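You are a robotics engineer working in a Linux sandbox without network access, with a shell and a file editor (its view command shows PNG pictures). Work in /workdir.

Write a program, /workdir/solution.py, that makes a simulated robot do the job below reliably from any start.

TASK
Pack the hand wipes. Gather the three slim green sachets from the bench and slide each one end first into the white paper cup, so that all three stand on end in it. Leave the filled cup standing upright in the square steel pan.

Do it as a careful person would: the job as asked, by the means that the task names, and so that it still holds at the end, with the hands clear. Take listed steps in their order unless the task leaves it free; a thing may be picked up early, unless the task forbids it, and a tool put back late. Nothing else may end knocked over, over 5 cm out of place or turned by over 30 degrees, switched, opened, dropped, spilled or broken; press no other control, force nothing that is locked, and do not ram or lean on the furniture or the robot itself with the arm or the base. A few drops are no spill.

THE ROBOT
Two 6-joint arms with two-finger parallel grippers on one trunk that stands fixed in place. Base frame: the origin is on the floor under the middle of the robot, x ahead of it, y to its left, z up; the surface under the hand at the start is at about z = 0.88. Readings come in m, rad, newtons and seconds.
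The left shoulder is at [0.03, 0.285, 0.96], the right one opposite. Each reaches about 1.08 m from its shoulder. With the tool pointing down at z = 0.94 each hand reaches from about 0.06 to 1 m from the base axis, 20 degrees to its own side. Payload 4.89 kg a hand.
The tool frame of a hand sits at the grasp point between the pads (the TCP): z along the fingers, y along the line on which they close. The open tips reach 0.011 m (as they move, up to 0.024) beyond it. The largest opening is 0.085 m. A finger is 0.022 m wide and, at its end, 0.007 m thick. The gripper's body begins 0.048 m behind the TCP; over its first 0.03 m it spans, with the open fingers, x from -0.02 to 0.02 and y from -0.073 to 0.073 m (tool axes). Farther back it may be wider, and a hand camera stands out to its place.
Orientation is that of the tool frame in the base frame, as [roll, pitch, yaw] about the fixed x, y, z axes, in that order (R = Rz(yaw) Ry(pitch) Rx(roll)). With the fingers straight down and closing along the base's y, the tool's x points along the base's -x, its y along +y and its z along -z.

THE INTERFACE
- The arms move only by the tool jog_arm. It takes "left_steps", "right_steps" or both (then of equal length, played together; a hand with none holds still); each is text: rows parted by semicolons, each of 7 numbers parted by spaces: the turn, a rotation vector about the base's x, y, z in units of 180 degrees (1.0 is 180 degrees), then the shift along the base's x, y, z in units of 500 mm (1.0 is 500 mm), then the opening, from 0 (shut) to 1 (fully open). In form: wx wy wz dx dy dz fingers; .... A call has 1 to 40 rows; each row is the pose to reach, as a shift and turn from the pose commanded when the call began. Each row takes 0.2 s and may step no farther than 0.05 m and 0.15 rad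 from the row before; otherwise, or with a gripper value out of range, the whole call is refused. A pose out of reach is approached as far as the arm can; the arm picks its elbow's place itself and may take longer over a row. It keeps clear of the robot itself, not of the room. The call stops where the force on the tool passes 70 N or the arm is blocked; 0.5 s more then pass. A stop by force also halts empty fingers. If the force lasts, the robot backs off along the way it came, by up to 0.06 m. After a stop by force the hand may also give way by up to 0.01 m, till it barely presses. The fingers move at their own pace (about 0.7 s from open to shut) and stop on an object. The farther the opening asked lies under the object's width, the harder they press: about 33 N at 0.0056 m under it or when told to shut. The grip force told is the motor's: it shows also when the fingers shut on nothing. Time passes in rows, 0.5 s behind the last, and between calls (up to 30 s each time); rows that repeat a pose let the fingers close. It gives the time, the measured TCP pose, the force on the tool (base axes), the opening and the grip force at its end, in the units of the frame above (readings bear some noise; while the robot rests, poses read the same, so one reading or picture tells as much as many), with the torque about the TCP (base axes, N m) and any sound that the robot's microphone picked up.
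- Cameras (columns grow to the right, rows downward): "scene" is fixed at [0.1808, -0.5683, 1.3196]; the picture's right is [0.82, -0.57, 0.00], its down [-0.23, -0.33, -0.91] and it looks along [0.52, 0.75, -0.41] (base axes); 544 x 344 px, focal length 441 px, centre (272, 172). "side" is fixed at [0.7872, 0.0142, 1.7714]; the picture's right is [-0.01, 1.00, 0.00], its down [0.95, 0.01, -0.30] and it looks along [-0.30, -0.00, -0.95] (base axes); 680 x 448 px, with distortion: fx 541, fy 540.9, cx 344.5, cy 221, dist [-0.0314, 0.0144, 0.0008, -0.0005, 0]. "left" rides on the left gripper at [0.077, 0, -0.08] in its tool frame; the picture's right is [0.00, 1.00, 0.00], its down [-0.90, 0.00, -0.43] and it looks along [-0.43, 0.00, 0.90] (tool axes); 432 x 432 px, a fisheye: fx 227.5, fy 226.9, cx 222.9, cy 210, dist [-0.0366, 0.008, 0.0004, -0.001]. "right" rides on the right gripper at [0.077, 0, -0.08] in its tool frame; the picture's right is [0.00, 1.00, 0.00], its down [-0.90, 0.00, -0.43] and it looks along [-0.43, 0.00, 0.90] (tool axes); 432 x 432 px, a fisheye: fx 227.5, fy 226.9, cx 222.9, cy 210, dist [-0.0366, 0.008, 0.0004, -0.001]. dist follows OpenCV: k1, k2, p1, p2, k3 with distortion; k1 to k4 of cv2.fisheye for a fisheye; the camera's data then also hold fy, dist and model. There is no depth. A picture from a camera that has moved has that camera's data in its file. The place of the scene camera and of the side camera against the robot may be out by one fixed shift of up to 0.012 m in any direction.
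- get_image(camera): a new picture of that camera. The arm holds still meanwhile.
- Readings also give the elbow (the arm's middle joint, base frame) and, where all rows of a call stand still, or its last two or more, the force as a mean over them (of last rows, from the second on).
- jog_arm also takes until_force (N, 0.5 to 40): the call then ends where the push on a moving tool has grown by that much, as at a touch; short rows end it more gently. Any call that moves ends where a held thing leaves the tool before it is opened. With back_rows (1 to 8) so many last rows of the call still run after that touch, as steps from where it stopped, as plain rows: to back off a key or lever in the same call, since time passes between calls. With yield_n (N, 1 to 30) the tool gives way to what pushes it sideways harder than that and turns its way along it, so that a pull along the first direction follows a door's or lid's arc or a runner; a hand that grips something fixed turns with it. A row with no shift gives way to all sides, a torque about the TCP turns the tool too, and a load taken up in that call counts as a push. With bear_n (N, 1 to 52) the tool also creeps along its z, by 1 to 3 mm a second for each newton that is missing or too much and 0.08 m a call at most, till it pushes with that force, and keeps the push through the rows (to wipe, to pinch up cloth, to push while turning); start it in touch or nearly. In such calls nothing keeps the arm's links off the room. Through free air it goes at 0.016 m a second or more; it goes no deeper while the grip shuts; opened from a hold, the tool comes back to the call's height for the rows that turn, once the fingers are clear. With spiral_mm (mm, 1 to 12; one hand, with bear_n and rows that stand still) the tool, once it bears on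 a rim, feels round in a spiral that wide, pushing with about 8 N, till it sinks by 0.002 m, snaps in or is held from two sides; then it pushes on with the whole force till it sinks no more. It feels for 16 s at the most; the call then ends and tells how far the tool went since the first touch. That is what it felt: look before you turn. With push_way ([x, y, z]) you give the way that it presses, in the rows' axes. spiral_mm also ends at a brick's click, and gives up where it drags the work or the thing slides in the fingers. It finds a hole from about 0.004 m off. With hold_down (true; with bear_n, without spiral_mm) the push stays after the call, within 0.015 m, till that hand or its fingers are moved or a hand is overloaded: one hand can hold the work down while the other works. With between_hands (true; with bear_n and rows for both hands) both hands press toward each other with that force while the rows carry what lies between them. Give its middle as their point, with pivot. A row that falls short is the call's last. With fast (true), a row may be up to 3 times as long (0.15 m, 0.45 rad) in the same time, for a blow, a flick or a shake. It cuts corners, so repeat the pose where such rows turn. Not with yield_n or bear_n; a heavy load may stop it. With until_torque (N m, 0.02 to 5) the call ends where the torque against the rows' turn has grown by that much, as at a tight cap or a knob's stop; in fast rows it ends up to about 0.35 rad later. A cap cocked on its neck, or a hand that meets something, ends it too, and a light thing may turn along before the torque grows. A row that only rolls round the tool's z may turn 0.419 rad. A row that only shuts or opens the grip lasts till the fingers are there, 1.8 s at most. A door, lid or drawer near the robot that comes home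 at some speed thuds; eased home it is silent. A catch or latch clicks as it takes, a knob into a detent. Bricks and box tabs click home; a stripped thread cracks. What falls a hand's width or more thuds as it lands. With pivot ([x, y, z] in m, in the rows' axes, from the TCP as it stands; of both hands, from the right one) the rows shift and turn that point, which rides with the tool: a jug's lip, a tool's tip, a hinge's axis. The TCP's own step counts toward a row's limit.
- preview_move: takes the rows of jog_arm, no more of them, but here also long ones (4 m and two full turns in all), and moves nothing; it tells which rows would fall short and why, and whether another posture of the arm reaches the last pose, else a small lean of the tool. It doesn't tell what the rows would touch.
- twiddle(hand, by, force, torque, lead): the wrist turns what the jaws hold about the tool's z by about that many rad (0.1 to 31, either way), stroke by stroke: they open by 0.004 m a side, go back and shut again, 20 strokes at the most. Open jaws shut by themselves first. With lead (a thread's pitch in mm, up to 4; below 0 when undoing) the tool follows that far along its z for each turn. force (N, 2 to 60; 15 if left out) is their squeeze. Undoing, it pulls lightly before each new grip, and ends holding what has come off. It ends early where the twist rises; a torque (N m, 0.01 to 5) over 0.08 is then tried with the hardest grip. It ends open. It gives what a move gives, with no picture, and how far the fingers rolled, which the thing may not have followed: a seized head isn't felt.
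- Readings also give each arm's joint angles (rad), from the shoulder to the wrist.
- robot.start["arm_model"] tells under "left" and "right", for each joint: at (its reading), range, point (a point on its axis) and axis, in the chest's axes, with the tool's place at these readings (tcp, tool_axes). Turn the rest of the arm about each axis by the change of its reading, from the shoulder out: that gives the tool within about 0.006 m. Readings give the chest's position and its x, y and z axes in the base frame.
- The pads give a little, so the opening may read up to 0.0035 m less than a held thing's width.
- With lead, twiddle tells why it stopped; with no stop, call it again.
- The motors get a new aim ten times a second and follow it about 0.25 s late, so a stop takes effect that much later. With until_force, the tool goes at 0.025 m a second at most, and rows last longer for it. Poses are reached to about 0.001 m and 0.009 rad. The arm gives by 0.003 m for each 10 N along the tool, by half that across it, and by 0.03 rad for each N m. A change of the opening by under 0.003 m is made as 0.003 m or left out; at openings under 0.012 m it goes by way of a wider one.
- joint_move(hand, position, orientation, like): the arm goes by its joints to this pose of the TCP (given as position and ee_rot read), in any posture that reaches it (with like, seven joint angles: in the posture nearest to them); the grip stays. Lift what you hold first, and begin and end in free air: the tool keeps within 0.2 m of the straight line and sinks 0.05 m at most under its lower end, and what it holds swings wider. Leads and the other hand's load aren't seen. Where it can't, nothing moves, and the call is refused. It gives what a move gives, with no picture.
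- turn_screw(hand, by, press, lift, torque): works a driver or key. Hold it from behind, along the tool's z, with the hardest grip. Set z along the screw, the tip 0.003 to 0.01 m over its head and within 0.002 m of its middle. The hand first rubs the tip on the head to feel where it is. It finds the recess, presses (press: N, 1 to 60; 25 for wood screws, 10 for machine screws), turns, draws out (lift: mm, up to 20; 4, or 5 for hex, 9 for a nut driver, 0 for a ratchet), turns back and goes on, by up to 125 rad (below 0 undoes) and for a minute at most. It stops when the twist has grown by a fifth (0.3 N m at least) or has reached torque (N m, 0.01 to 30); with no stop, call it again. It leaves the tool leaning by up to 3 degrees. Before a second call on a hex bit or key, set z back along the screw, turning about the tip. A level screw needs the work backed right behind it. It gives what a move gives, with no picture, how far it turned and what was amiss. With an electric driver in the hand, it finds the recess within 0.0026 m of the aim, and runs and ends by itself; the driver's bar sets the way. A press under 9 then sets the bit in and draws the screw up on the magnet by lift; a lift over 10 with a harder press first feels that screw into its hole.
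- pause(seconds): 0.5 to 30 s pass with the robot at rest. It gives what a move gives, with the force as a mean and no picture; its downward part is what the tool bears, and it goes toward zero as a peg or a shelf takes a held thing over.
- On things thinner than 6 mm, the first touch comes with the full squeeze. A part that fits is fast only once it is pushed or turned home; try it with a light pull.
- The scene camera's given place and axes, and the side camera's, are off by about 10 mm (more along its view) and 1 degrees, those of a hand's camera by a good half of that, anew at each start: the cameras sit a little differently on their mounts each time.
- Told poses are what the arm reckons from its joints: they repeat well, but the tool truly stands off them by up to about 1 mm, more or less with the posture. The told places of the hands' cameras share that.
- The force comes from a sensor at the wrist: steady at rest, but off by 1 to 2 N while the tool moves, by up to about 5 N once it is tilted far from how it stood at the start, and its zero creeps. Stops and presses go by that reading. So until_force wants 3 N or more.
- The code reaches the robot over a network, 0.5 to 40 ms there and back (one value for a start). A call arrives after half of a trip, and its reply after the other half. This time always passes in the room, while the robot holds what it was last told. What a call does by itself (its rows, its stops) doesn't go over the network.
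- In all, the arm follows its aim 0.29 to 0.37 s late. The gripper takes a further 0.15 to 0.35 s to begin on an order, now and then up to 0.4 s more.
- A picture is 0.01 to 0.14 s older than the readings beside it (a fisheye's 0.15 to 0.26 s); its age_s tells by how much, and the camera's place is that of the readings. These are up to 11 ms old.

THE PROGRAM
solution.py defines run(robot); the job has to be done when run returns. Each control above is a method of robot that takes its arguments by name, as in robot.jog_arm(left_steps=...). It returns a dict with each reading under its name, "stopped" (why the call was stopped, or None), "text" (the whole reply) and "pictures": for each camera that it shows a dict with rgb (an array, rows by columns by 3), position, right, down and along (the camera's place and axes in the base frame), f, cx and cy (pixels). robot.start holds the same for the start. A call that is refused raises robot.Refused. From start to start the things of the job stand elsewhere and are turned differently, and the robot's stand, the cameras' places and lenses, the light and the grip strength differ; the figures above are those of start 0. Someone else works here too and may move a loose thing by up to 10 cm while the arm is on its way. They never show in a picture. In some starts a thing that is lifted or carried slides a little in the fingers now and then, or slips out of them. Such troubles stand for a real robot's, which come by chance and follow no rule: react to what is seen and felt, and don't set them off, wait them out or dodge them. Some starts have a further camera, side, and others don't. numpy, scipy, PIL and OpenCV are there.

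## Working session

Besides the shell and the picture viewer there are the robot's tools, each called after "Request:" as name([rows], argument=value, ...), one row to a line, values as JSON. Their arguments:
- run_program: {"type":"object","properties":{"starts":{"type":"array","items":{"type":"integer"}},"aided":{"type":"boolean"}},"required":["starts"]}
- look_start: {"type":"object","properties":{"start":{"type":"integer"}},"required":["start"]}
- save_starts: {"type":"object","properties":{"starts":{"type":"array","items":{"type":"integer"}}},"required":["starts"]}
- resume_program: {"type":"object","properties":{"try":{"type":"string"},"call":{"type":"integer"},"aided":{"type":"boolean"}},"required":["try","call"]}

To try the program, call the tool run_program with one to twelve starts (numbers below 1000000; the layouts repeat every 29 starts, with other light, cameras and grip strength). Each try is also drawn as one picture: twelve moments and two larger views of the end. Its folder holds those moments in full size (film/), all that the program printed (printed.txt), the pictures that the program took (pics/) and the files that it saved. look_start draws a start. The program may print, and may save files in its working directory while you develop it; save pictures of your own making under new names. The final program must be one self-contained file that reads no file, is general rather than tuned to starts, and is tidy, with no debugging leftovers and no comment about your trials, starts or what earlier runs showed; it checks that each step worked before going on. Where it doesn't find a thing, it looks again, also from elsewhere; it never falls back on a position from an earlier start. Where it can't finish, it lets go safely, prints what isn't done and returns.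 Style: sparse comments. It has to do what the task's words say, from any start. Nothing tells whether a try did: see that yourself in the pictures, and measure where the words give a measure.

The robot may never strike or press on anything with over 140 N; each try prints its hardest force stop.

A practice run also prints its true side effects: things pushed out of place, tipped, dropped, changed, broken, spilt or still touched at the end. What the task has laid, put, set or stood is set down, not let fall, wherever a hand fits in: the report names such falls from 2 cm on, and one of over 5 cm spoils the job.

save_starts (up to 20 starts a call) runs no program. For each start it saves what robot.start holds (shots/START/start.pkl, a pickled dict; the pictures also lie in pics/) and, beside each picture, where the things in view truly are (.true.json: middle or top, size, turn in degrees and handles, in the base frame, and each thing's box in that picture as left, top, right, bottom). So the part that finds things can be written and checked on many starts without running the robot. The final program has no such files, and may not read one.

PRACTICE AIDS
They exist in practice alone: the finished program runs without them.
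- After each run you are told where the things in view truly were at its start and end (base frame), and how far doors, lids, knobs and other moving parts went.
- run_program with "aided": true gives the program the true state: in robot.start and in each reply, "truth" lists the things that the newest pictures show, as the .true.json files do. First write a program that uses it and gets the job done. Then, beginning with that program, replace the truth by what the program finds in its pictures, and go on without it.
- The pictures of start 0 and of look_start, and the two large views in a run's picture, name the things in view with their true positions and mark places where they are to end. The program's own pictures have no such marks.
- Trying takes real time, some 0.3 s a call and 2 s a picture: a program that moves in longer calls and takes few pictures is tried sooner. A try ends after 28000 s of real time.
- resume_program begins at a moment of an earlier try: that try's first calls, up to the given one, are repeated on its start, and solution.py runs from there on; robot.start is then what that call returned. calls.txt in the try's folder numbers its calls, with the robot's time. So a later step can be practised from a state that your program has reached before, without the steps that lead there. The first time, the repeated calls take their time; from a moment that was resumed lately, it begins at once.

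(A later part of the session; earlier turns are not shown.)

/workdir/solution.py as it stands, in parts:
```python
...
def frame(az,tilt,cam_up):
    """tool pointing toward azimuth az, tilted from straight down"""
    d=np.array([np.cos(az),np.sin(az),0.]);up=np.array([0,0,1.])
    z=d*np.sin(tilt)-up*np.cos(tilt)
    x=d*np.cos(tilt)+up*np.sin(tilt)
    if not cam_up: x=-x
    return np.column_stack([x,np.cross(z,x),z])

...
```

View /workdir/v/a.png

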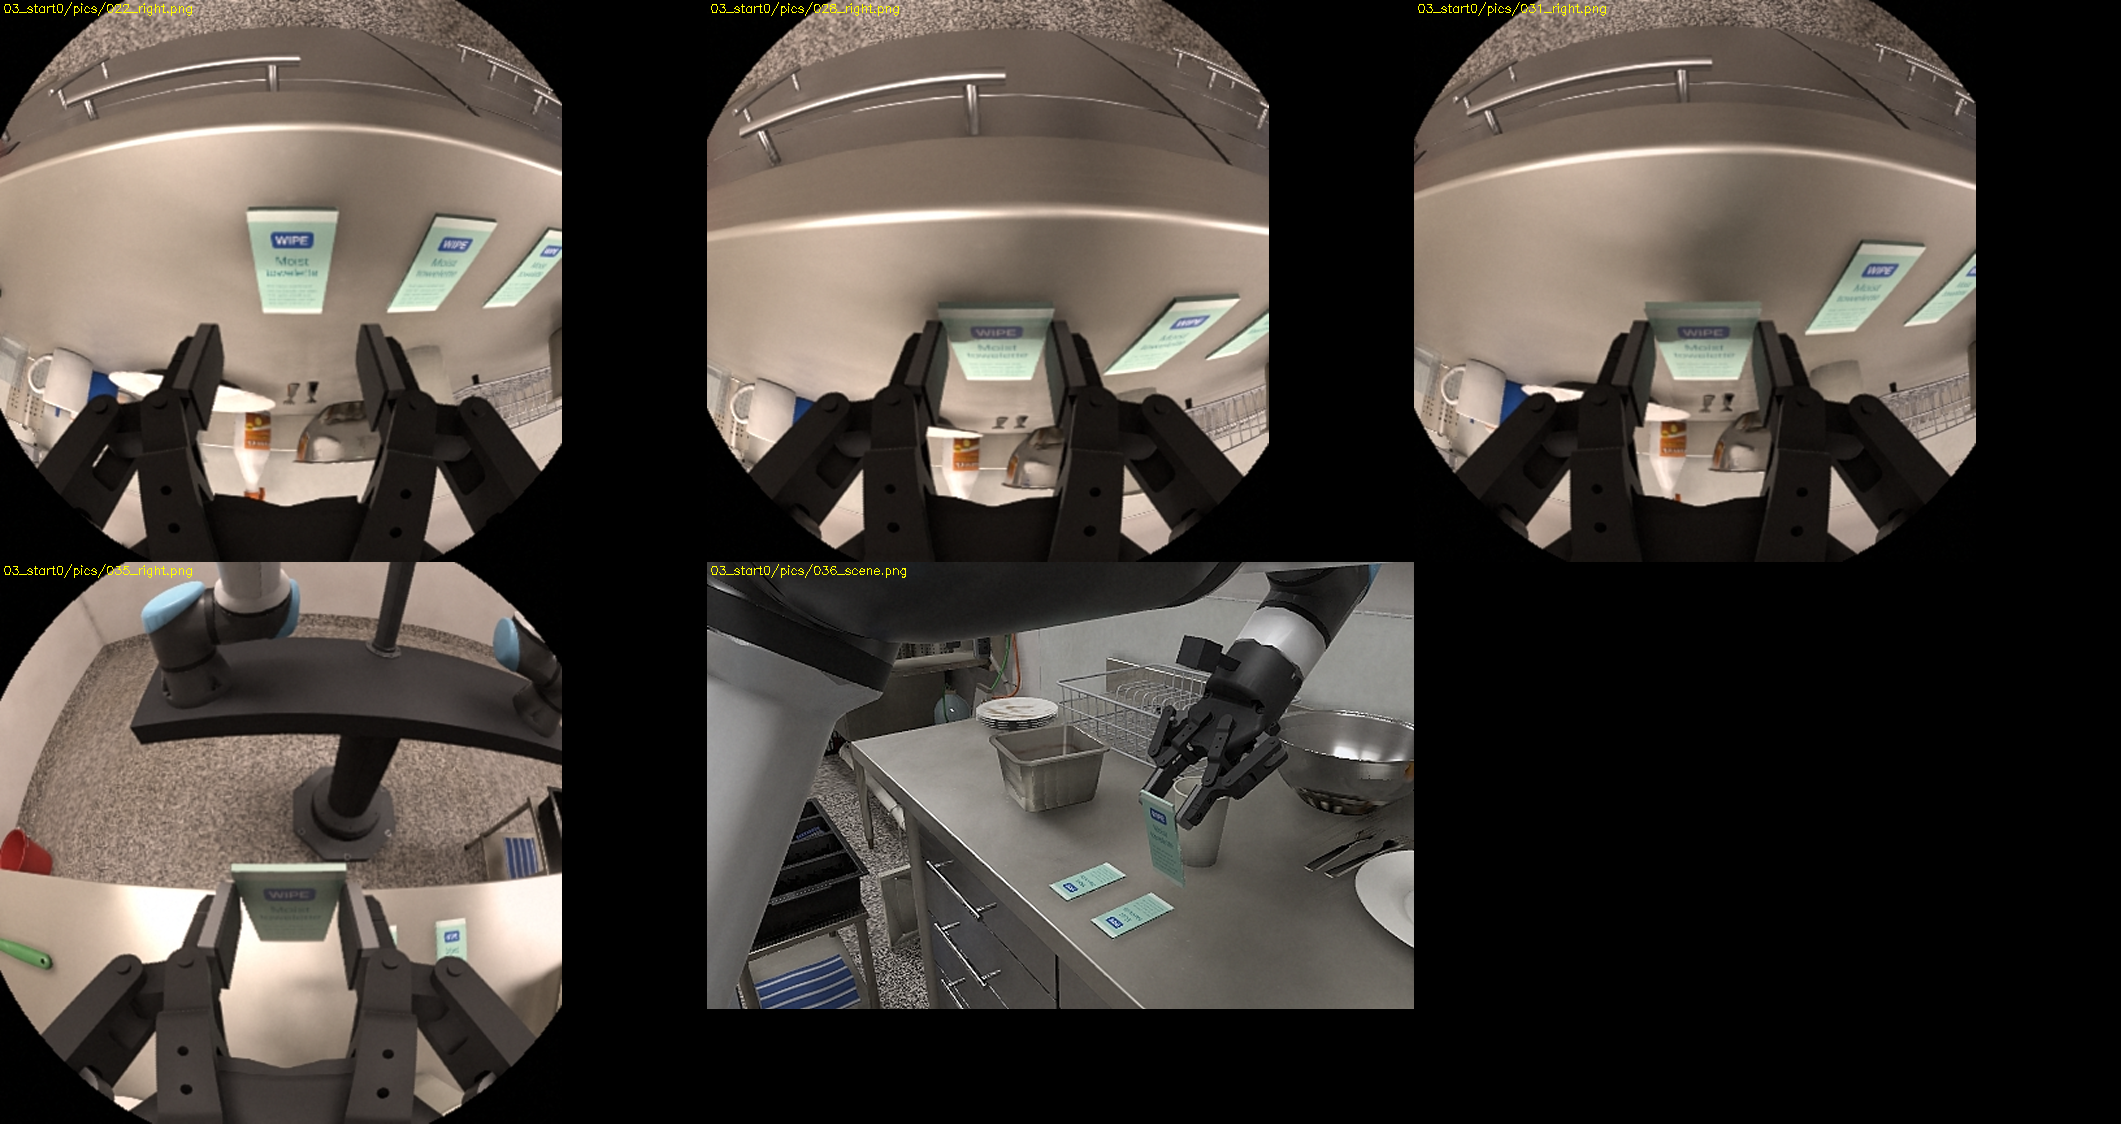

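```bash
cd /workdir; cat > p_head.py <<'E'
"""Stand three wipe sachets in the paper cup, then stand the cup in the steel pan."""
import cv2
import numpy as np
from scipy import ndimage
from scipy.optimize import least_squares
from scipy.spatial import cKDTree
from scipy.spatial.transform import Rotation

BENCH_Z = 0.88
SACHET_L, SACHET_W, SACHET_T = 0.098, 0.041, 0.004
CUP_H, CUP_R, CUP_BORE, CUP_FOOT_R, CUP_FLOOR = 0.108, 0.0375, 0.0345, 0.027, 0.006
PAN_H, PAN_HALF, PAN_LIP, PAN_CORNER, PAN_FLOOR = 0.100, np.array([0.078, 0.071]), 0.009, 0.022, 0.004
MAX_OPENING, PAD_HALF = 0.085, 0.011
UP = np.array([0.0, 0.0, 1.0])
rad = np.radians


class Stuck(Exception):
    """The job can't be carried on."""


def unit(v):
    return v / np.linalg.norm(v, axis=-1, keepdims=True)


def turn(rotvec):
    return Rotation.from_rotvec(rotvec).as_matrix()


def turn_between(a, b):
    return Rotation.from_matrix(b @ a.T).as_rotvec()


def heading(azimuth):
    return np.array([np.cos(azimuth), np.sin(azimuth), 0.0])


def at_height(p, z):
    return np.array([p[0], p[1], z])


def wrap(angle, period=2 * np.pi):
    return (angle + period / 2) % period - period / 2

E
cat > p_arm.py <<'E'

# ---------------------------------------------------------------- arms

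def aim(azimuth, tilt, camera_up):
    """Tool axes for fingers leaning toward an azimuth, closing level, the camera over or under them."""
    z = heading(azimuth) * np.sin(tilt) - UP * np.cos(tilt)
    x = (heading(azimuth) * np.cos(tilt) + UP * np.sin(tilt)) * (1 if camera_up else -1)
    return np.column_stack([x, np.cross(z, x), z])


def tip_reach(opening):
    return np.interp(opening, [0.0, 0.02, 0.041, 0.05, 0.06, 0.085],
                     [0.0244, 0.0241, 0.0227, 0.0215, 0.0192, 0.0113])


def hand_balls(opening):
    """Balls (x, y, z, radius) that fill the gripper and its camera; the first four are the fingers."""
    half, tip = opening / 2, tip_reach(opening)
    side = [(half + 0.003, tip - 0.010, 0.011), (half + 0.005, tip - 0.028, 0.012),
            (half + 0.010, tip - 0.045, 0.015), (half + 0.018, tip - 0.061, 0.015),
            (half / 2 + 0.037, -0.064, 0.015), (0.053, -0.085, 0.016), (half / 2 + 0.012, -0.062, 0.02),
            (0.022, -0.09, 0.028)]
    balls = [(0, s * y, z, r) for y, z, r in side for s in (1, -1)]
    balls += [(0, 0, z, 0.042) for z in (-0.115, -0.145, -0.175, -0.205)]
    balls += [(0.083, 0, -0.092, 0.025), (0.052, 0, -0.112, 0.02)]
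    return np.array(balls)


class Link:
    """The robot together with its newest readings."""

    def __init__(self, robot):
        self.robot, self.now = robot, robot.start

    def call(self, name, **args):
        self.now = getattr(self.robot, name)(**args)
        return self.now


class Arm:
    ROLL_LIMIT = 2.96

    def __init__(self, link, name):
        self.link, self.name = link, name
        self.side = 1 if name == "left" else -1
        self.opening = min(self.width, MAX_OPENING)
        self.goal_p, self.goal_R = self.p, self.R
        model = link.now["arm_model"][name]
        point, axis = np.array(model["point"]), np.array(model["axis"])
        tcp, tool_z = np.array(model["tcp"]), np.array(model["tool_axes"])[2]
        across = axis[1]

        def flat(v):
            return np.linalg.norm(v - across * (v @ across))

        self.hand_length = (tcp - point[5]) @ tool_z
        wrist = tcp - self.hand_length * tool_z
        self.base = np.array(link.now["chest position"]) + at_height(point[0], point[1][2])
        self.offset = (wrist - point[0]) @ across
        self.upper, self.fore = flat(point[3] - point[1]), flat(point[4] - point[3])
        self.wrist_length = flat(wrist - point[4])

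    def reading(self, key):
        return self.link.now[f"{self.name}_{key}"]

    @property
    def p(self):
        return np.array(self.reading("position"))

    @property
    def R(self):
        return Rotation.from_euler("xyz", self.reading("ee_rot")).as_matrix()

    @property
    def width(self):
        return self.reading("gripper_width")

    def wrist_axes(self, p, tool_z):
        wrist = p - self.hand_length * tool_z
        d = wrist - self.base
        plane = np.arctan2(d[1], d[0]) - np.arcsin(np.clip(self.offset / np.hypot(d[0], d[1]), -1, 1))
        across = heading(plane + np.pi / 2)
        return wrist, across, unit(np.cross(tool_z, across))

    def posture(self, p, R):
        """Spare reach (below 0 if the pose can't be taken), wrist roll, and balls that fill wrist and forearm."""
        wrist, across, out = self.wrist_axes(p, R[:, 2])
        roll = np.arctan2(np.cross(-out, R[:, 0]) @ R[:, 2], -out @ R[:, 0])
        knuckle = wrist - self.wrist_length * out
        fore_end = knuckle - self.offset * across
        d = fore_end - self.base
        span = np.linalg.norm(d)
        spare = min(self.upper + self.fore - 0.006 - span, span - 0.2)
        forward = np.cross(across, UP)
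        if abs(roll) > self.ROLL_LIMIT or abs(R[:, 2] @ across) > 0.85 or out @ forward < 0.2:
            spare = min(spare, -0.01)
        along = np.clip((span ** 2 + self.upper ** 2 - self.fore ** 2) / (2 * span), -self.upper, self.upper)
        elbow = self.base + d / span * along + np.cross(d / span, across) * np.sqrt(self.upper ** 2 - along ** 2)
        beyond = -0.2 * self.offset * across
        centres = [wrist, wrist - 0.025 * R[:, 2], knuckle, knuckle - 0.025 * out, (knuckle + fore_end) / 2,
                   fore_end + beyond] + [fore_end + (elbow - fore_end) * f for f in (0.15, 0.3, 0.45)]
        return spare, roll, np.column_stack([centres, np.full(len(centres), 0.052)])

    def balls(self, p, R, opening):
        spare, _, links = self.posture(p, R)
        hand = hand_balls(opening)
        return spare, np.vstack([np.column_stack([hand[:, :3] @ R.T + p, hand[:, 3]]), links])

    def between(self, p0, R0, p1, R1, fractions):
        """Poses on the straight way; a large turn goes the way round that the wrist's range allows."""
        roll0, roll1 = self.posture(p0, R0)[1], self.posture(p1, R1)[1]
        poses = []
        for f in fractions:
            p = p0 + (p1 - p0) * f
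            if abs(roll1 - roll0) < 1.6:
                R = turn(turn_between(R0, R1) * f) @ R0
            else:
                z = unit(R0[:, 2] * (1 - f) + R1[:, 2] * f)
                x = turn(z * (roll0 + (roll1 - roll0) * f)) @ -self.wrist_axes(p, z)[2]
                R = np.column_stack([x, np.cross(z, x), z])
            poses.append((p, R))
        return poses

    def move(self, p=None, R=None, opening=None, stride=0.04, rest=0, **guard):
        """Go straight to a pose, easing in and out. True if nothing stopped the move."""
        p0, R0 = self.goal_p, self.goal_R
        p = p0 if p is None else np.asarray(p, float)
        R = R0 if R is None else R
        if opening is not None:
            self.opening = opening
        probe = self.between(p0, R0, p, R, np.linspace(0, 1, 13))
        angle = 12 * max(np.linalg.norm(turn_between(a[1], b[1])) for a, b in zip(probe, probe[1:]))
        length = max(np.linalg.norm(p - p0) / stride, angle / min(0.125, 4 * stride))
        count = int(np.ceil(length)) + (2 if length > 1 and not guard else 0) or 1
        pace = np.ones(count)
        if count > 3 and not guard:
            pace[[0, -1]], pace[[1, -2]] = 0.3, 0.7
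        poses = self.between(p0, R0, p, R, np.cumsum(pace) / pace.sum()) + [(p, R)] * rest
        for i in range(0, len(poses), 40):
            if not self.play(poses[i:i + 40], **guard):
                return False
        return True

    def play(self, poses, **guard):
        p0, R0 = self.goal_p, self.goal_R
        rows = [[*turn_between(R0, R) / np.pi, *(p - p0) / 0.5, self.opening / MAX_OPENING] for p, R in poses]
        text = "; ".join(" ".join(f"{v:.6f}" for v in row) for row in rows)
        reply = self.link.call("jog_arm", **{f"{self.name}_steps": text}, **guard)
        self.goal_p, self.goal_R = poses[-1]
        missed = (np.linalg.norm(self.p - self.goal_p) > 0.005
                  or np.linalg.norm(turn_between(self.R, self.goal_R)) > 0.03)
        if reply["stopped"] or missed:
            self.goal_p = self.p
            if np.linalg.norm(turn_between(R0, self.goal_R)) > 1e-6 or np.linalg.norm(turn_between(R0, self.R)) > 0.03:
                self.goal_R = self.R
            return False
        return True

    def grip(self, opening):
        self.move(opening=opening, rest=3)
E
cat > t_kin.py <<'E'
exec(open('p_head.py').read()+open('p_arm.py').read())
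import pickle
class Rb: start=pickle.load(open('shots/0/start.pkl','rb'))
L=Link(Rb)
for n in ('left','right'):
    a=Arm(L,n); print(n,a.base,a.offset,a.upper,a.fore,a.wrist_length,a.hand_length)
    print(a.posture(a.p,a.R), L.now[n+'_joint angles'],L.now[n+'_elbow'])
a=Arm(L,'right')
print(a.posture(np.array([0.5431, -0.2202, 0.9034]),aim(0,rad(30),False))[:2])
E
python3 t_kin.py
```

```text
left [0.0599 0.42   0.96  ] -0.13397660685527998 0.4250474145251181 0.3919981748123917 0.10002353585213193 0.24199025000000002
(np.float64(0.19930019351246564), np.float64(-0.22205453214464688), array([[0.53219996, 0.17580143, 1.40989023, 0.052     ],
       [0.53219996, 0.17579124, 1.43489023, 0.052     ],
       [0.43464128, 0.19786977, 1.4098992 , 0.052     ],
       [0.41025735, 0.20338555, 1.40990145, 0.052     ],
       [0.44942101, 0.26320729, 1.4098992 , 0.052     ],
       [0.47011263, 0.35467983, 1.4098992 , 0.052     ],
       [0.40697141, 0.34149043, 1.40607518, 0.052     ],
       [0.34974208, 0.35443603, 1.40225116, 0.052     ],
       [0.29251276, 0.36738164, 1.39842713, 0.052     ]])) [0.223, 0.056, 0.0, 1.45, 1.504, 1.571, 0.222] [0.081, 0.4078, 1.3841]
right [ 0.0599 -0.42    0.96  ] 0.1339564217705384 0.4249566053978123 0.391908318343025 0.10006566446830907 0.24201585999999997
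(np.float64(0.20009082335225215), np.float64(0.13707060914317715), array([[ 0.51341536, -0.22298468,  1.44161507,  0.052     ],
       [ 0.51336529, -0.22302441,  1.46661499,  0.052     ],
       [ 0.41426685, -0.23649992,  1.44139504,  0.052     ],
       [ 0.38949598, -0.23987651,  1.44134007,  0.052     ],
       [ 0.4233132 , -0.3028644 ,  1.44139504,  0.052     ],
       [ 0.43597808, -0.39577467,  1.44139504,  0.052     ],
       [ 0.37472272, -0.37708553,  1.4329043 ,  0.052     ],
       [ 0.3170859 , -0.38494219,  1.42441356,  0.052     ],
       [ 0.25944908, -0.39279884,  1.41592282,  0.052     ]])) [0.136, -0.028, 0.0, 1.452, 1.426, 1.569, 0.136] [0.047, -0.415, 1.385]
(np.float64(0.12149423753793798), np.float64(0.15134168818170368))
```

```bash
cd /workdir; cat > p_plan.py <<'E'

# ---------------------------------------------------------------- shapes and plans

def ring(centre, radius, z, count):
    a = np.arange(count) * 2 * np.pi / count
    return np.column_stack([centre[0] + radius * np.cos(a), centre[1] + radius * np.sin(a), np.full(count, z)])


def pan_outline(pan, inset, z, spacing=0.006):
    """Points round the pan (x, y, yaw), so far inside its outer edge."""
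    half, corner = PAN_HALF - PAN_CORNER, max(PAN_CORNER - inset, 0.004)
    half = PAN_HALF - inset - corner
    points = []
    for k, (sx, sy) in enumerate([(1, 1), (-1, 1), (-1, -1), (1, -1)]):
        a = k * np.pi / 2 + np.linspace(0, np.pi / 2, 7)
        points += list(half * (sx, sy) + corner * np.column_stack([np.cos(a), np.sin(a)]))
    points = np.array(points + points[:1])
    run = np.r_[0, np.cumsum(np.linalg.norm(np.diff(points, axis=0), axis=1))]
    s = np.linspace(0, run[-1], int(0.55 / spacing), endpoint=False)
    flat = np.column_stack([np.interp(s, run, points[:, 0]), np.interp(s, run, points[:, 1]), np.full(len(s), z)])
    return flat @ turn(UP * pan[2]).T + at_height(pan, 0)


def cup_hull(cup, foot_z):
    return np.vstack([ring(cup, CUP_FOOT_R + (CUP_R - CUP_FOOT_R) * f, foot_z + CUP_H * f, 28)
                      for f in np.linspace(0, 1, 10)])


def pan_hull(pan):
    walls = [pan_outline(pan, 0.016 - 0.008 * f, BENCH_Z + PAN_H * f, 0.01) for f in np.linspace(0, 1, 9)]
    return np.vstack(walls + [pan_outline(pan, 0, BENCH_Z + PAN_H)])


def finger_edges(opening):
    """Points on the outer edges of both fingers, in the tool frame."""
    back = np.linspace(0, 0.04, 21)
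    out = opening / 2 + np.interp(back, [0, 0.016, 0.04], [0.007, 0.008, 0.014])
    return np.vstack([np.column_stack([np.full(len(back), x), s * out, tip_reach(opening) - back])
                      for x in (-PAD_HALF, 0, PAD_HALF) for s in (1, -1)])


def hold_frame(hold):
    """Origin and axes, in the tool frame, of a sachet held as (pitch, overhang, sink).

    The origin is the middle of the held end's under edge; the axes run along, across and out of its face.
    """
    pitch, overhang, sink = hold[:3]
    along = np.array([-np.cos(pitch), 0.0, np.sin(pitch)])
    face = np.array([-np.sin(pitch), 0.0, -np.cos(pitch)])
    corner = np.array([PAD_HALF, 0.0, tip_reach(SACHET_W)])
    return corner - along * overhang - face * sink, np.column_stack([along, np.cross(face, along), face])


def pick_pose(sachet, azimuth, tilt):
    """Tool pose that has the fingertips' low corners on the bench beside one end of a lying sachet."""
    R = aim(azimuth, tilt, False)
    corner = at_height(sachet, BENCH_Z) - heading(azimuth) * (SACHET_L / 2 - OVERHANG)
    return corner - R @ np.array([PAD_HALF, 0.0, tip_reach(SACHET_W)]), R


def insert_pose(cup, foot_z, azimuth, hold, packed):
    """Tool pose with the held sachet as deep in the cup as the fingers fit, and the gap left under it.

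    Each sachet leans away from the hand, onto the earlier ones, so the near side stays free for the next.
    """
    far, lean = heading(azimuth), rad(4.5 + 1.5 * packed)
    along, face = -far * np.sin(lean) - UP * np.cos(lean), -far * np.cos(lean) + UP * np.sin(lean)
    origin, axes = hold_frame(hold)
    R = np.column_stack([along, np.cross(face, along), face]) @ axes.T
    foot = at_height(cup, foot_z + CUP_FLOOR) + far * (0.009 - 0.005 * packed)
    p = foot - along * SACHET_L - R @ origin
    fingers = finger_edges(RELEASE_OPENING) @ R.T + p
    wide = np.linalg.norm(fingers[:, :2] - cup[:2], axis=1) > CUP_BORE - 0.002
    gap = max(0.004, foot_z + CUP_H + 0.001 - fingers[wide, 2].min())
    return p + UP * gap, R, gap


def cup_pose(cup, foot_z, azimuth, tilt):
    """Tool pose with the cup's rim high on the pads."""
    R = aim(azimuth, tilt, True)
    return at_height(cup, foot_z + CUP_H) - R @ np.array([0.004, 0.0, -0.008]), R


class Room:
    """Clearances of an arm from the bench and from a cloud of obstacle points."""

    def __init__(self, *clouds):
        self.tree = cKDTree(np.vstack(clouds))

    def margins(self, arm, poses, opening):
        spare, gap = np.inf, np.inf
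        for p, R in poses:
            reach, balls = arm.balls(p, R, opening)
            if reach < 0:
                return reach, 0.0
            near = self.tree.query(balls[:, :3], distance_upper_bound=0.1)[0] - balls[:, 3]
            bench = balls[6:, 2] - balls[6:, 3] - BENCH_Z
            spare, gap = min(spare, reach), min(gap, near.min(), 3 * bench.min())
        return spare, gap

    def cost(self, arm, poses, opening):
        spare, gap = self.margins(arm, poses, opening)
        if spare < 0:
            return np.inf
        return max(0.0, 0.025 - gap) * 100 + max(0.0, 0.006 - gap) * 1000 + max(0.0, 0.025 - spare) * 60


def line(p, R, way, count=6):
    return [(p + way * f, R) for f in np.linspace(0, 1, count)]
E
sed -i 's/^MAX_OPENING, PAD_HALF = .*/MAX_OPENING, PAD_HALF = 0.085, 0.011\nPICK_OPENING, PINCH_OPENING, RELEASE_OPENING, CUP_OPENING = 0.052, 0.036, 0.045, 0.068\nOVERHANG = 0.007/' p_head.py
cat > x_aided.py <<'E'
import pickle
REC=[]
class Job:
    def __init__(s,robot):
        s.link=Link(robot); s.arms={n:Arm(s.link,n) for n in('left','right')}
        s.cup=s.pan=None; s.sach=[]; s.foot=BENCH_Z
        s.take(robot.start,'start',None)
    def take(s,r,tag,arm):
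        T=r['truth']; S=[]
        for t in T:
            if t['name']=='paper cup':
                c=np.array(t['centre'][:2])
                if s.cup is not None and np.linalg.norm(c-s.cup)>0.002: print('   CUP MOVED',tag,s.cup,c,t)
                s.cup=c
            if t['name']=='steel food pan':
                c=np.array([*t['centre'][:2],rad(t['yaw'])])
                if s.pan is not None and np.linalg.norm(c-s.pan)>0.002: print('   PAN MOVED',tag,s.pan,c)
                s.pan=c
            if t['name']=='wipe sachet': S.append(t)
        s.S=S
        REC.append(dict(tag=tag,arm=arm,pictures=r['pictures'],truth=T,r={k:v for k,v in r.items() if k not in('pictures','truth')}))
        pickle.dump(REC,open('rec.pkl','wb'))
        print(tag,r['t'],[(t['centre'],t['yaw'],t['tilt']) for t in S])
    def look(s,a,tag):
        s.take(s.link.call('get_image',camera=a.name),tag,a.name)
    def lying(s):
        return [np.array([*t['centre'][:2],rad(t['yaw']+90)]) for t in s.S if t['centre'][2]<0.886 and t['centre'][2]>0.87]
    def mv(s,a,*args,**kw):
        ok=a.move(*args,**kw)
        if not ok and 'until_force' not in kw: print('   MOVE STOP',s.link.now['t'],s.link.now['stopped'],a.p,a.width)
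        return ok
    def view(s,a,cam,az,tilt,up,tag):
        R=aim(az,tilt,up);p=np.array(cam)-R@[0.077,0,-0.08]
        if a.posture(p,R)[0]<0: print('view unreachable',tag,a.posture(p,R)[:2]);return
        s.mv(a,p,R,rest=2);s.look(a,tag)
    def park(s,a):
        s.mv(a,at_height(a.goal_p,max(1.16,a.goal_p[2])))
        s.mv(a,[0.40,0.52*a.side,1.2],aim(0,0,False))
    def use(s,a):
        for b in s.arms.values():
            if b is not a and b.goal_p[1]*b.side<0.5: s.park(b)
    def survey(s):
        c=np.mean(s.lying(),0)
        a=s.arms['left'];s.use(a)
        s.mv(a,at_height(a.goal_p,1.18))
        s.view(a,[c[0]-0.02,c[1]+0.40,1.27],0,rad(10),False,'v1')
        s.view(a,[c[0]-0.10,c[1]+0.12,1.22],0,rad(20),False,'v2')
        s.view(a,[c[0]-0.04,c[1]-0.03,1.16],rad(-30),rad(15),False,'v3')
        s.view(a,[c[0]+0.03,c[1]-0.02,1.22],rad(-50),rad(15),True,'v4')
        s.view(a,[c[0]+0.15,c[1]+0.12,1.30],rad(-40),rad(30),True,'v5')
        s.view(a,[c[0]+0.15,c[1]+0.32,1.28],rad(-20),rad(25),True,'v6')
    def plan_insert(s,a,hold,k,az0):
        room=Room(pan_hull(s.pan));best=(np.inf,None)
        for az in (rad(np.arange(-90,91,10)) if az0 is None else az0+rad(np.array([0,-8,8]))):
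            p,R,gap=insert_pose(s.cup,s.foot,az,hold,k)
            c=room.cost(a,line(p,R,UP*0.11,4),SACHET_W)+0.3*abs(az)+0.5*max(0,abs(a.posture(p,R)[1])-2.75)+(0 if az0 is None else abs(az-az0))
            if c<best[0]: best=(c,az)
        return best
    def plan_pick(s,sa,k,az0):
        room=Room(pan_hull(s.pan),cup_hull(s.cup,s.foot));best=(np.inf,)
        for a in s.arms.values():
            for tilt in rad(np.array([40,32,24])):
                ci,az_i=s.plan_insert(a,(tilt,OVERHANG,0),k,az0)
                for az in (sa[2],sa[2]+np.pi):
                    p,R=pick_pose(sa,az,tilt)
                    for back in (0,0.05):
                        way=UP*0.11-heading(az)*back
                        c=ci+room.cost(a,line(p,R,way),PICK_OPENING)+(rad(40)-tilt)*3+back*4+(0.6 if a.side<0 else 0)
                        if c<best[0]: best=(c,a,az,tilt,way,az_i)
        return best
    def one(s,sa,k,az0):
        c,a,az,tilt,way,az_i=s.plan_pick(sa,k,az0)
        print('pick',k,sa,'cost %.2f'%c,a.name,np.degrees([az,tilt,az_i]),way)
        s.use(a)
        p,R=pick_pose(sa,az,tilt)
        s.mv(a,at_height(p+way,1.10),R,PICK_OPENING)
        s.mv(a,p+way,rest=2);s.look(a,'hover')
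        def moved():
            L=s.lying()
            return not L or min(np.linalg.norm(l[:2]-sa[:2]) for l in L)>0.002
        if moved(): print('   SACHET MOVED');return None
        s.mv(a,p+way*0.25,rest=2);s.look(a,'low')
        if moved(): print('   SACHET MOVED');s.mv(a,p+way);return None
        s.mv(a,p+UP*0.005)
        s.mv(a,p-UP*0.008,stride=0.002,until_force=3);print('touch dz',a.p-p,a.reading('ft_force'))
        a.grip(PINCH_OPENING);print('grip',a.width,a.reading('finger_force'),a.reading('ft_force'),a.p-p)
        s.mv(a,p+way*0.25,stride=0.015,rest=1);s.look(a,'lifted')
        if a.width<0.038: s.mv(a,p+way);return None
        s.mv(a,p+way)
        hold=(tilt,OVERHANG,0)
        pi,Ri,gap=insert_pose(s.cup,s.foot,az_i,hold,k)
        lift=s.foot+CUP_H+0.018-(s.foot+CUP_FLOOR+gap)
        s.mv(a,at_height(p+way,1.06))
        s.mv(a,pi+UP*lift-heading(az_i)*0.08,Ri,rest=2);s.look(a,'before')
        if a.width<0.038: return None
        _,az_i=s.plan_insert(a,hold,k,az0)
        pi,Ri,gap=insert_pose(s.cup,s.foot,az_i,hold,k)
        s.mv(a,pi+UP*lift,Ri,rest=2);s.look(a,'over')
        if a.width<0.038: return None
        pi,Ri,gap=insert_pose(s.cup,s.foot,az_i,hold,k)
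        s.mv(a,pi+UP*lift,Ri)
        s.mv(a,pi+UP*0.03,Ri,stride=0.02)
        ok=s.mv(a,pi,Ri,stride=0.005,until_force=4);print('insert',ok,gap,a.p-pi,a.reading('ft_force'))
        s.look(a,'in')
        a.grip(RELEASE_OPENING);print('released',s.link.now['text'].split('\n')[-2:],a.reading('ft_force'))
        s.mv(a,pi+UP*0.05,stride=0.02)
        s.mv(a,pi+UP*0.06-heading(az_i)*0.02,opening=MAX_OPENING,rest=4);s.look(a,'after')
        return az_i
    def stow(s):
        best=(np.inf,)
        r1=Room(pan_hull(s.pan))
        for a in s.arms.values():
          for tilt in rad(np.array([20,30,40,50])):
            for az in rad(np.arange(-80,81,10)):
                p,R=cup_pose(s.cup,s.foot,az,tilt)
                c1=r1.cost(a,line(p,R,UP*0.125,4),MAX_OPENING)+abs(tilt-rad(30))+(0.6 if a.side<0 else 0)+0.3*abs(az)
                if c1>best[0]: continue
                for d in rad(np.arange(-60,61,15)):
                    p2,R2=cup_pose(s.pan,BENCH_Z+PAN_FLOOR,az+d,tilt)
                    if abs(a.posture(p,R)[1]-a.posture(p2,R2)[1])>1.5: continue
                    c=c1+r1.cost(a,line(p2,R2,UP*0.12,2),MAX_OPENING)*0.3+0.3*abs(d)
                    if c<best[0]: best=(c,a,az,tilt,d)
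        c,a,az,tilt,d=best;print('stow',c,a.name,np.degrees([az,tilt,d]))
        s.use(a)
        p,R=cup_pose(s.cup,s.foot,az,tilt)
        s.mv(a,p+UP*0.1,R,MAX_OPENING,rest=2);s.look(a,'cuphover')
        p,R=cup_pose(s.cup,s.foot,az,tilt)
        s.mv(a,p+UP*0.045,R,rest=2);s.look(a,'cuplow')
        p,R=cup_pose(s.cup,s.foot,az,tilt)
        s.mv(a,p+UP*0.045,R)
        print('down',s.mv(a,p,R,stride=0.005,until_force=4))
        a.grip(CUP_OPENING);print('cupgrip',a.width,a.reading('finger_force'),a.reading('ft_force'))
        s.look(a,'cupgrip')
        s.mv(a,p+UP*0.12,stride=0.02,rest=2);s.look(a,'cupup');print(a.width,a.reading('finger_force'),a.reading('ft_force'))
        p2,R2=cup_pose(s.pan,BENCH_Z+PAN_FLOOR,az+d,tilt)
        s.mv(a,p2+UP*0.116,R2,stride=0.025,rest=2);s.look(a,'panover')
        p2,R2=cup_pose(s.pan,BENCH_Z+PAN_FLOOR,az+d,tilt)
        s.mv(a,p2+UP*0.116,R2,stride=0.025)
        s.mv(a,p2+UP*0.025,stride=0.02)
        print('set',s.mv(a,p2-UP*0.01,stride=0.003,until_force=3),a.p-p2,a.reading('ft_force'))
        s.look(a,'cupset')
        a.grip(MAX_OPENING)
        s.mv(a,p2+UP*0.1,stride=0.02,rest=2);s.look(a,'final')
        s.mv(a,p2+UP*0.16-heading(az+d)*0.08)
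def run(robot):
    j=Job(robot);j.survey()
    k=0;az0=None
    for attempt in range(7):
        if k==3: break
        if attempt==0 : pass
        L=j.todo if attempt else None
        if not L:
            a=j.arms['left'];j.use(a);j.mv(a,at_height(a.goal_p,1.12))
            j.view(a,[0.56,-0.02,1.22],0,rad(10),False,'again');L=sorted(j.lying(),key=lambda l:l[1])
            if not L: break
        j.todo=L[1:]
        r=j.one(L[0],k,az0)
        if r is None: j.todo=None
        else: k+=1;az0=r
    j.stow()
E
cat p_head.py p_arm.py p_plan.py x_aided.py > solution.py
```

```text
(no output)
```

Request:
run_program(starts=[0,2], aided=true)

```text
start 0: the program crashed; ended at 7 s after 5 calls; force stops 0; side effects: none; picture: runs/004_start0/film.png
truly, at the start (base frame, m): wipe sachet middle [0.581, -0.22, 0.882], turned -90.0 degrees; wipes cup top [0.746, -0.078, 0.886], turned 63.0 degrees; wipe sachet middle [0.581, -0.04, 0.882], turned -90.0 degrees; wipe sachet middle [0.581, -0.13, 0.882], turned -90.0 degrees; paper cup middle [0.746, -0.078, 0.934], turned 63.0 degrees; steel pan top [0.695, 0.223, 0.884], turned -9.0 degrees; steel food pan middle [0.695, 0.223, 0.93], turned -9.0 degrees
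truly, at the end (base frame, m): wipe sachet middle [0.581, -0.22, 0.882], turned -90.0 degrees; wipes cup top [0.746, -0.078, 0.886], turned 63.0 degrees; wipe sachet middle [0.581, -0.04, 0.882], turned -90.0 degrees; wipe sachet middle [0.581, -0.13, 0.882], turned -90.0 degrees; paper cup middle [0.746, -0.078, 0.934], turned 63.0 degrees; steel pan top [0.695, 0.223, 0.884], turned -9.0 degrees; steel food pan middle [0.695, 0.223, 0.93], turned -9.0 degrees; dish brush middle [0.615, -0.67, 0.9], turned -90.0 degrees
start 0.0 [([0.581, -0.22, 0.882], -90.0, 90), ([0.581, -0.04, 0.882], -90.0, 90), ([0.581, -0.13, 0.882], -90.0, 90)]
Traceback (most recent call last):
  File "solution.py", line 461, in run
    j=Job(robot);j.survey()
                 ~~~~~~~~^^
  File "solution.py", line 361, in survey
    s.view(a,[c[0]-0.02,c[1]+0.40,1.27],0,rad(10),False,'v1')
    ~~~~~~^^^^^^^^^^^^^^^^^^^^^^^^^^^^^^^^^^^^^^^^^^^^^^^^^^^
  File "solution.py", line 350, in view
    s.mv(a,p,R,rest=2);s.look(a,tag)
                       ~~~~~~^^^^^^^
  File "solution.py", line 340, in look
    s.take(s.link.call('get_image',camera=a.name),tag,a.name)
    ~~~~~~^^^^^^^^^^^^^^^^^^^^^^^^^^^^^^^^^^^^^^^^^^^^^^^^^^^
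  File "solution.py", line 338, in take
    print(tag,r['t'],[(t['centre'],t['yaw'],t['tilt']) for t in S])
              ~^^^^^
KeyError: 't'

start 2: the program crashed; ended at 9 s after 5 calls; force stops 0; side effects: none; picture: runs/004_start2/film.png
truly, at the start (base frame, m): wipe sachet middle [0.681, -0.17, 0.882], turned -90.0 degrees; wipes cup top [0.99, 0.072, 0.886], turned -79.0 degrees; wipe sachet middle [0.681, 0.01, 0.882], turned -90.0 degrees; wipe sachet middle [0.681, -0.08, 0.882], turned -90.0 degrees; paper cup middle [0.99, 0.072, 0.934], turned -79.0 degrees; steel pan top [0.734, 0.295, 0.884], turned 24.0 degrees; steel food pan middle [0.734, 0.295, 0.93], turned 24.0 degrees
truly, at the end (base frame, m): wipe sachet middle [0.681, -0.17, 0.882], turned -90.0 degrees; wipes cup top [0.99, 0.072, 0.886], turned -79.0 degrees; wipe sachet middle [0.681, 0.01, 0.882], turned -90.0 degrees; wipe sachet middle [0.681, -0.08, 0.882], turned -90.0 degrees; paper cup middle [0.99, 0.072, 0.934], turned -79.0 degrees; steel pan top [0.734, 0.295, 0.884], turned 24.0 degrees; steel food pan middle [0.734, 0.295, 0.93], turned 24.0 degrees
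start 0.0 [([0.681, -0.17, 0.882], -90.0, 90), ([0.681, 0.01, 0.882], -90.0, 90), ([0.681, -0.08, 0.882], -90.0, 90)]
Traceback (most recent call last):
  File "solution.py", line 461, in run
    j=Job(robot);j.survey()
                 ~~~~~~~~^^
  File "solution.py", line 361, in survey
    s.view(a,[c[0]-0.02,c[1]+0.40,1.27],0,rad(10),False,'v1')
    ~~~~~~^^^^^^^^^^^^^^^^^^^^^^^^^^^^^^^^^^^^^^^^^^^^^^^^^^^
  File "solution.py", line 350, in view
    s.mv(a,p,R,rest=2);s.look(a,tag)
                       ~~~~~~^^^^^^^
  File "solution.py", line 340, in look
    s.take(s.link.call('get_image',camera=a.name),tag,a.name)
    ~~~~~~^^^^^^^^^^^^^^^^^^^^^^^^^^^^^^^^^^^^^^^^^^^^^^^^^^^
  File "solution.py", line 338, in take
    print(tag,r['t'],[(t['centre'],t['yaw'],t['tilt']) for t in S])
              ~^^^^^
KeyError: 't'
```

```bash
cd /workdir; python3 - <<'E'
s=open('p_arm.py').read()
s=s.replace("""        self.now = getattr(self.robot, name)(**args)
        return self.now
""","""        reply = getattr(self.robot, name)(**args)
        self.now = {**self.now, **reply}
        return reply
""")
open('p_arm.py','w').write(s)
s=open('x_aided.py').read()
s=s.replace("REC=[]","REC=[]\nLOG=open('log.txt','w')\nnp.set_printoptions(precision=4,suppress=True,linewidth=200)\ndef print(*a): LOG.write(' '.join(map(str,a))+'\\n');LOG.flush()")
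s=s.replace("print(tag,r['t'],","print(tag,s.link.now['t'],").replace("for k,v in r.items() if k not in","for k,v in s.link.now.items() if k not in")
open('x_aided.py','w').write(s)
E
cat p_head.py p_arm.py p_plan.py x_aided.py > solution.py
```

```text
(no output)
```

Request:
run_program(starts=[0,2], aided=true)

```text
start 0: the program ran to its end; ended at 175 s after 110 calls; force stops 0; side effects: none; picture: runs/005_start0/film.png
truly, at the start (base frame, m): wipe sachet middle [0.581, -0.22, 0.882], turned -90.0 degrees; wipes cup top [0.746, -0.078, 0.886], turned 63.0 degrees; wipe sachet middle [0.581, -0.04, 0.882], turned -90.0 degrees; wipe sachet middle [0.581, -0.13, 0.882], turned -90.0 degrees; paper cup middle [0.746, -0.078, 0.934], turned 63.0 degrees; steel pan top [0.695, 0.223, 0.884], turned -9.0 degrees; steel food pan middle [0.695, 0.223, 0.93], turned -9.0 degrees
truly, at the end (base frame, m): wipe sachet middle [0.71, 0.231, 0.939], turned 120.0 degrees; wipes cup top [0.696, 0.223, 0.89], turned 93.0 degrees; wipe sachet middle [0.702, 0.226, 0.939], turned 120.0 degrees; wipe sachet middle [0.706, 0.229, 0.939], turned 120.0 degrees; paper cup middle [0.696, 0.223, 0.938], turned 93.0 degrees; steel pan top [0.695, 0.223, 0.884], turned -9.0 degrees; steel food pan middle [0.695, 0.223, 0.93], turned -9.0 degrees; top utensil cabinet drawer middle [0.738, 0.215, 0.749], slid to 0.0 (shut 0.0, open 0.475); dish brush middle [0.615, -0.67, 0.9], turned -90.0 degrees
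truly, parts that move: supplies cabinet drawer slides from 0 (shut) to 475 (open) mm: 0 at the start, 0 to 0 on the way, 0 at the end; top utensil cabinet drawer slides from 0 (shut) to 475 (open) mm: 0 at the start, 0 to 0 on the way, 0 at the end; second utensil cabinet drawer slides from 0 (shut) to 475 (open) mm: 0 at the start, 0 to 0 on the way, 0 at the end

start 2: the program ran to its end; ended at 183 s after 111 calls; force stops 0; side effects: none; picture: runs/005_start2/film.png
truly, at the start (base frame, m): wipe sachet middle [0.681, -0.17, 0.882], turned -90.0 degrees; wipes cup top [0.99, 0.072, 0.886], turned -79.0 degrees; wipe sachet middle [0.681, 0.01, 0.882], turned -90.0 degrees; wipe sachet middle [0.681, -0.08, 0.882], turned -90.0 degrees; paper cup middle [0.99, 0.072, 0.934], turned -79.0 degrees; steel pan top [0.734, 0.295, 0.884], turned 24.0 degrees; steel food pan middle [0.734, 0.295, 0.93], turned 24.0 degrees
truly, at the end (base frame, m): wipe sachet middle [0.75, 0.295, 0.939], turned 92.0 degrees; wipes cup top [0.734, 0.294, 0.89], turned -78.0 degrees; wipe sachet middle [0.742, 0.295, 0.939], turned 92.0 degrees; wipe sachet middle [0.746, 0.293, 0.939], turned 92.0 degrees; paper cup middle [0.734, 0.294, 0.938], turned -78.0 degrees; steel pan top [0.734, 0.295, 0.884], turned 24.0 degrees; steel food pan middle [0.734, 0.295, 0.93], turned 24.0 degrees; top utensil cabinet drawer middle [0.838, 0.265, 0.749], slid to 0.0 (shut 0.0, open 0.475)
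truly, parts that move: supplies cabinet drawer slides from 0 (shut) to 475 (open) mm: 0 at the start, 0 to 0 on the way, 0 at the end; top utensil cabinet drawer slides from 0 (shut) to 475 (open) mm: 0 at the start, 0 to 0 on the way, 0 at the end; spray bottle trigger turns from 0 (shut) to 20 (open) degrees: -0 at the start, -0 to -0 on the way, -0 at the end; second utensil cabinet drawer slides from 0 (shut) to 475 (open) mm: 0 at the start, 0 to 0 on the way, 0 at the end
```

```bash
cd /workdir; cut -c1-170 runs/005_start2/log.txt | grep -v '^v[1-6]\|^hover\|^low'; ls -la runs/005_start2 | head -20
```

```text
start 0.0 [([0.681, -0.17, 0.882], -90.0, 90), ([0.681, 0.01, 0.882], -90.0, 90), ([0.681, -0.08, 0.882], -90.0, 90)]
again 32.6 [([0.681, -0.17, 0.882], -90.0, 90), ([0.681, 0.01, 0.882], -90.0, 90), ([0.681, -0.08, 0.882], -90.0, 90)]
pick 0 [ 0.681 -0.17   0.   ] cost 0.10 left [ 0. 40.  0.] [0.   0.   0.11]
touch dz [-0.0006  0.0002 -0.0006] [1.4, 1.7, 0.3]
grip 0.0409 18.8 [-0.3, 1.6, 3.3] [-0.0005  0.      0.0009]
lifted 44.8 [([0.682, -0.169, 0.909], -90.0, 90), ([0.681, 0.01, 0.882], -90.0, 90), ([0.681, -0.08, 0.882], -90.0, 90)]
before 54.5 [([0.921, 0.072, 1.052], 90.0, 4), ([0.681, 0.01, 0.882], -90.0, 90), ([0.681, -0.08, 0.882], -90.0, 90)]
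over 56.3 [([1.0, 0.073, 1.052], 90.0, 5), ([0.681, 0.01, 0.882], -90.0, 90), ([0.681, -0.08, 0.882], -90.0, 90)]
insert False 0.014981847479986765 [0.0003 0.0004 0.0032] [0.6, 1.3, 0.1]
in 61.2 [([1.0, 0.072, 0.95], 90.0, 5), ([0.681, 0.01, 0.882], -90.0, 90), ([0.681, -0.08, 0.882], -90.0, 90)]
released ['chest position: [0.0001, 0.0001, 0.96]', 'chest axes: [[1.0, 0.0, 0.0], [0.0, 1.0, 0.0], [0.0, 0.0, 1.0]]'] [0.5, 1.1, 1.1]
after 66.3 [([1.005, 0.072, 0.935], 89.0, 10), ([0.681, 0.01, 0.882], -90.0, 90), ([0.681, -0.08, 0.882], -90.0, 90)]
pick 1 [ 0.681 -0.08   0.   ] cost 0.20 left [ 0. 40.  0.] [0.   0.   0.11]
touch dz [-0.0001 -0.0007 -0.0004] [0.7, 1.3, 0.7]
grip 0.0409 19.0 [0.6, 1.6, 1.8] [0.0001 0.     0.0008]
lifted 83.2 [([1.005, 0.072, 0.935], 89.0, 10), ([0.681, 0.01, 0.882], -90.0, 90), ([0.682, -0.079, 0.908], -89.0, 90)]
before 92.9 [([1.005, 0.072, 0.935], 89.0, 10), ([0.681, 0.01, 0.882], -90.0, 90), ([0.916, 0.072, 1.052], 90.0, 6)]
over 94.7 [([1.005, 0.072, 0.935], 89.0, 10), ([0.681, 0.01, 0.882], -90.0, 90), ([0.997, 0.072, 1.052], 90.0, 6)]
insert True 0.017326586573329972 [0.0003 0.0003 0.0007] [0.2, 1.4, 1.5]
in 99.4 [([1.005, 0.072, 0.935], 89.0, 10), ([0.681, 0.01, 0.882], -90.0, 90), ([0.997, 0.072, 0.95], 90.0, 6)]
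released ['chest position: [0.0, 0.0001, 0.96]', 'chest axes: [[1.0, 0.0, 0.0001], [0.0, 1.0, 0.0], [-0.0001, 0.0, 1.0]]'] [0.4, 1.5, 2.7]
after 108.9 [([1.005, 0.072, 0.935], 89.0, 10), ([0.681, 0.01, 0.882], -90.0, 90), ([1.001, 0.071, 0.935], 89.0, 10)]
pick 2 [0.681 0.01  0.   ] cost 0.40 left [ 0. 40.  0.] [0.   0.   0.11]
touch dz [ 0.0001  0.0002 -0.0005] [0.3, 1.7, 1.0]
grip 0.0409 19.1 [-0.1, 1.1, 3.8] [-0.0003  0.0001  0.0009]
lifted 125.5 [([1.005, 0.072, 0.935], 89.0, 10), ([0.681, 0.01, 0.908], -90.0, 90), ([1.001, 0.071, 0.935], 89.0, 10)]
before 135.2 [([1.005, 0.072, 0.935], 89.0, 10), ([0.913, 0.072, 1.052], 90.0, 7), ([1.001, 0.071, 0.935], 89.0, 10)]
over 137.0 [([1.005, 0.072, 0.935], 89.0, 10), ([0.993, 0.073, 1.052], 90.0, 8), ([1.001, 0.071, 0.935], 89.0, 10)]
insert True 0.0198755142347945 [-0.      0.0004 -0.0001] [0.7, 1.3, 0.0]
in 141.7 [([1.005, 0.072, 0.935], 89.0, 10), ([0.993, 0.073, 0.952], 90.0, 8), ([1.001, 0.071, 0.935], 89.0, 10)]
released ['chest position: [0.0, 0.0001, 0.96]', 'chest axes: [[1.0, 0.0, 0.0001], [0.0, 1.0, 0.0], [-0.0001, 0.0, 1.0]]'] [0.7, 0.8, 2.2]
after 146.8 [([1.005, 0.073, 0.935], 88.0, 10), ([0.997, 0.074, 0.935], 88.0, 10), ([1.001, 0.072, 0.935], 88.0, 10)]
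stow 0.922446887948872 left [-30.  50.   0.]
cuphover 158.8 [([1.005, 0.073, 0.935], 88.0, 10), ([0.997, 0.074, 0.935], 88.0, 10), ([1.001, 0.072, 0.935], 88.0, 10)]
cuplow 160.7 [([1.005, 0.073, 0.935], 88.0, 10), ([0.997, 0.074, 0.935], 88.0, 10), ([1.001, 0.072, 0.935], 88.0, 10)]
down False
cupgrip 0.0719 14.3 [-1.3, 0.9, 5.2]
cupgrip 165.8 [([1.006, 0.074, 0.935], 92.0, 10), ([0.998, 0.074, 0.935], 92.0, 10), ([1.002, 0.072, 0.935], 92.0, 10)]
cupup 168.4 [([1.007, 0.073, 1.038], 92.0, 10), ([0.998, 0.074, 1.038], 92.0, 10), ([1.003, 0.071, 1.038], 92.0, 10)]
0.0719 13.5 [-0.5, 0.1, 0.1]
   CUP MOVED panover [0.991 0.073] [0.734 0.294] {'name': 'paper cup', 'centre': [0.734, 0.294, 1.038], 'size': [0.075, 0.075, 0.108], 'yaw': -79.0, 'tilt': 0, 'foot_top_
panover 172.7 [([0.75, 0.295, 1.038], 92.0, 10), ([0.742, 0.295, 1.038], 92.0, 10), ([0.746, 0.293, 1.038], 92.0, 10)]
set False [ 0.0001 -0.0003  0.0167] [-0.3, 0.2, 1.6]
cupset 177.2 [([0.75, 0.295, 0.939], 92.0, 10), ([0.742, 0.295, 0.939], 92.0, 10), ([0.746, 0.293, 0.939], 92.0, 10)]
final 181.5 [([0.75, 0.295, 0.939], 92.0, 10), ([0.742, 0.295, 0.939], 92.0, 10), ([0.746, 0.293, 0.939], 92.0, 10)]
total 23388
drwxr-xr-x 4 agent agent     4096 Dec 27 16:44 .
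drwxr-xr-x 7 agent agent     4096 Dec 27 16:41 ..
-rw-r--r-- 1 agent agent     2115 Jan  1  1970 calls.txt
drwxr-xr-x 2 agent agent     4096 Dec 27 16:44 film
-rw-r--r-- 1 agent agent  1587285 Jan  1  1970 film.png
-rw-r--r-- 1 agent agent     5767 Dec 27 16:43 log.txt
drwxr-xr-x 2 agent agent     4096 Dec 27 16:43 pics
-rw-r--r-- 1 agent agent        0 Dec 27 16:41 printed.txt
-rw-r--r-- 1 agent agent 22303067 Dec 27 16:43 rec.pkl
-rw-r--r-- 1 agent agent    21683 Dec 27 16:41 solution.py
```

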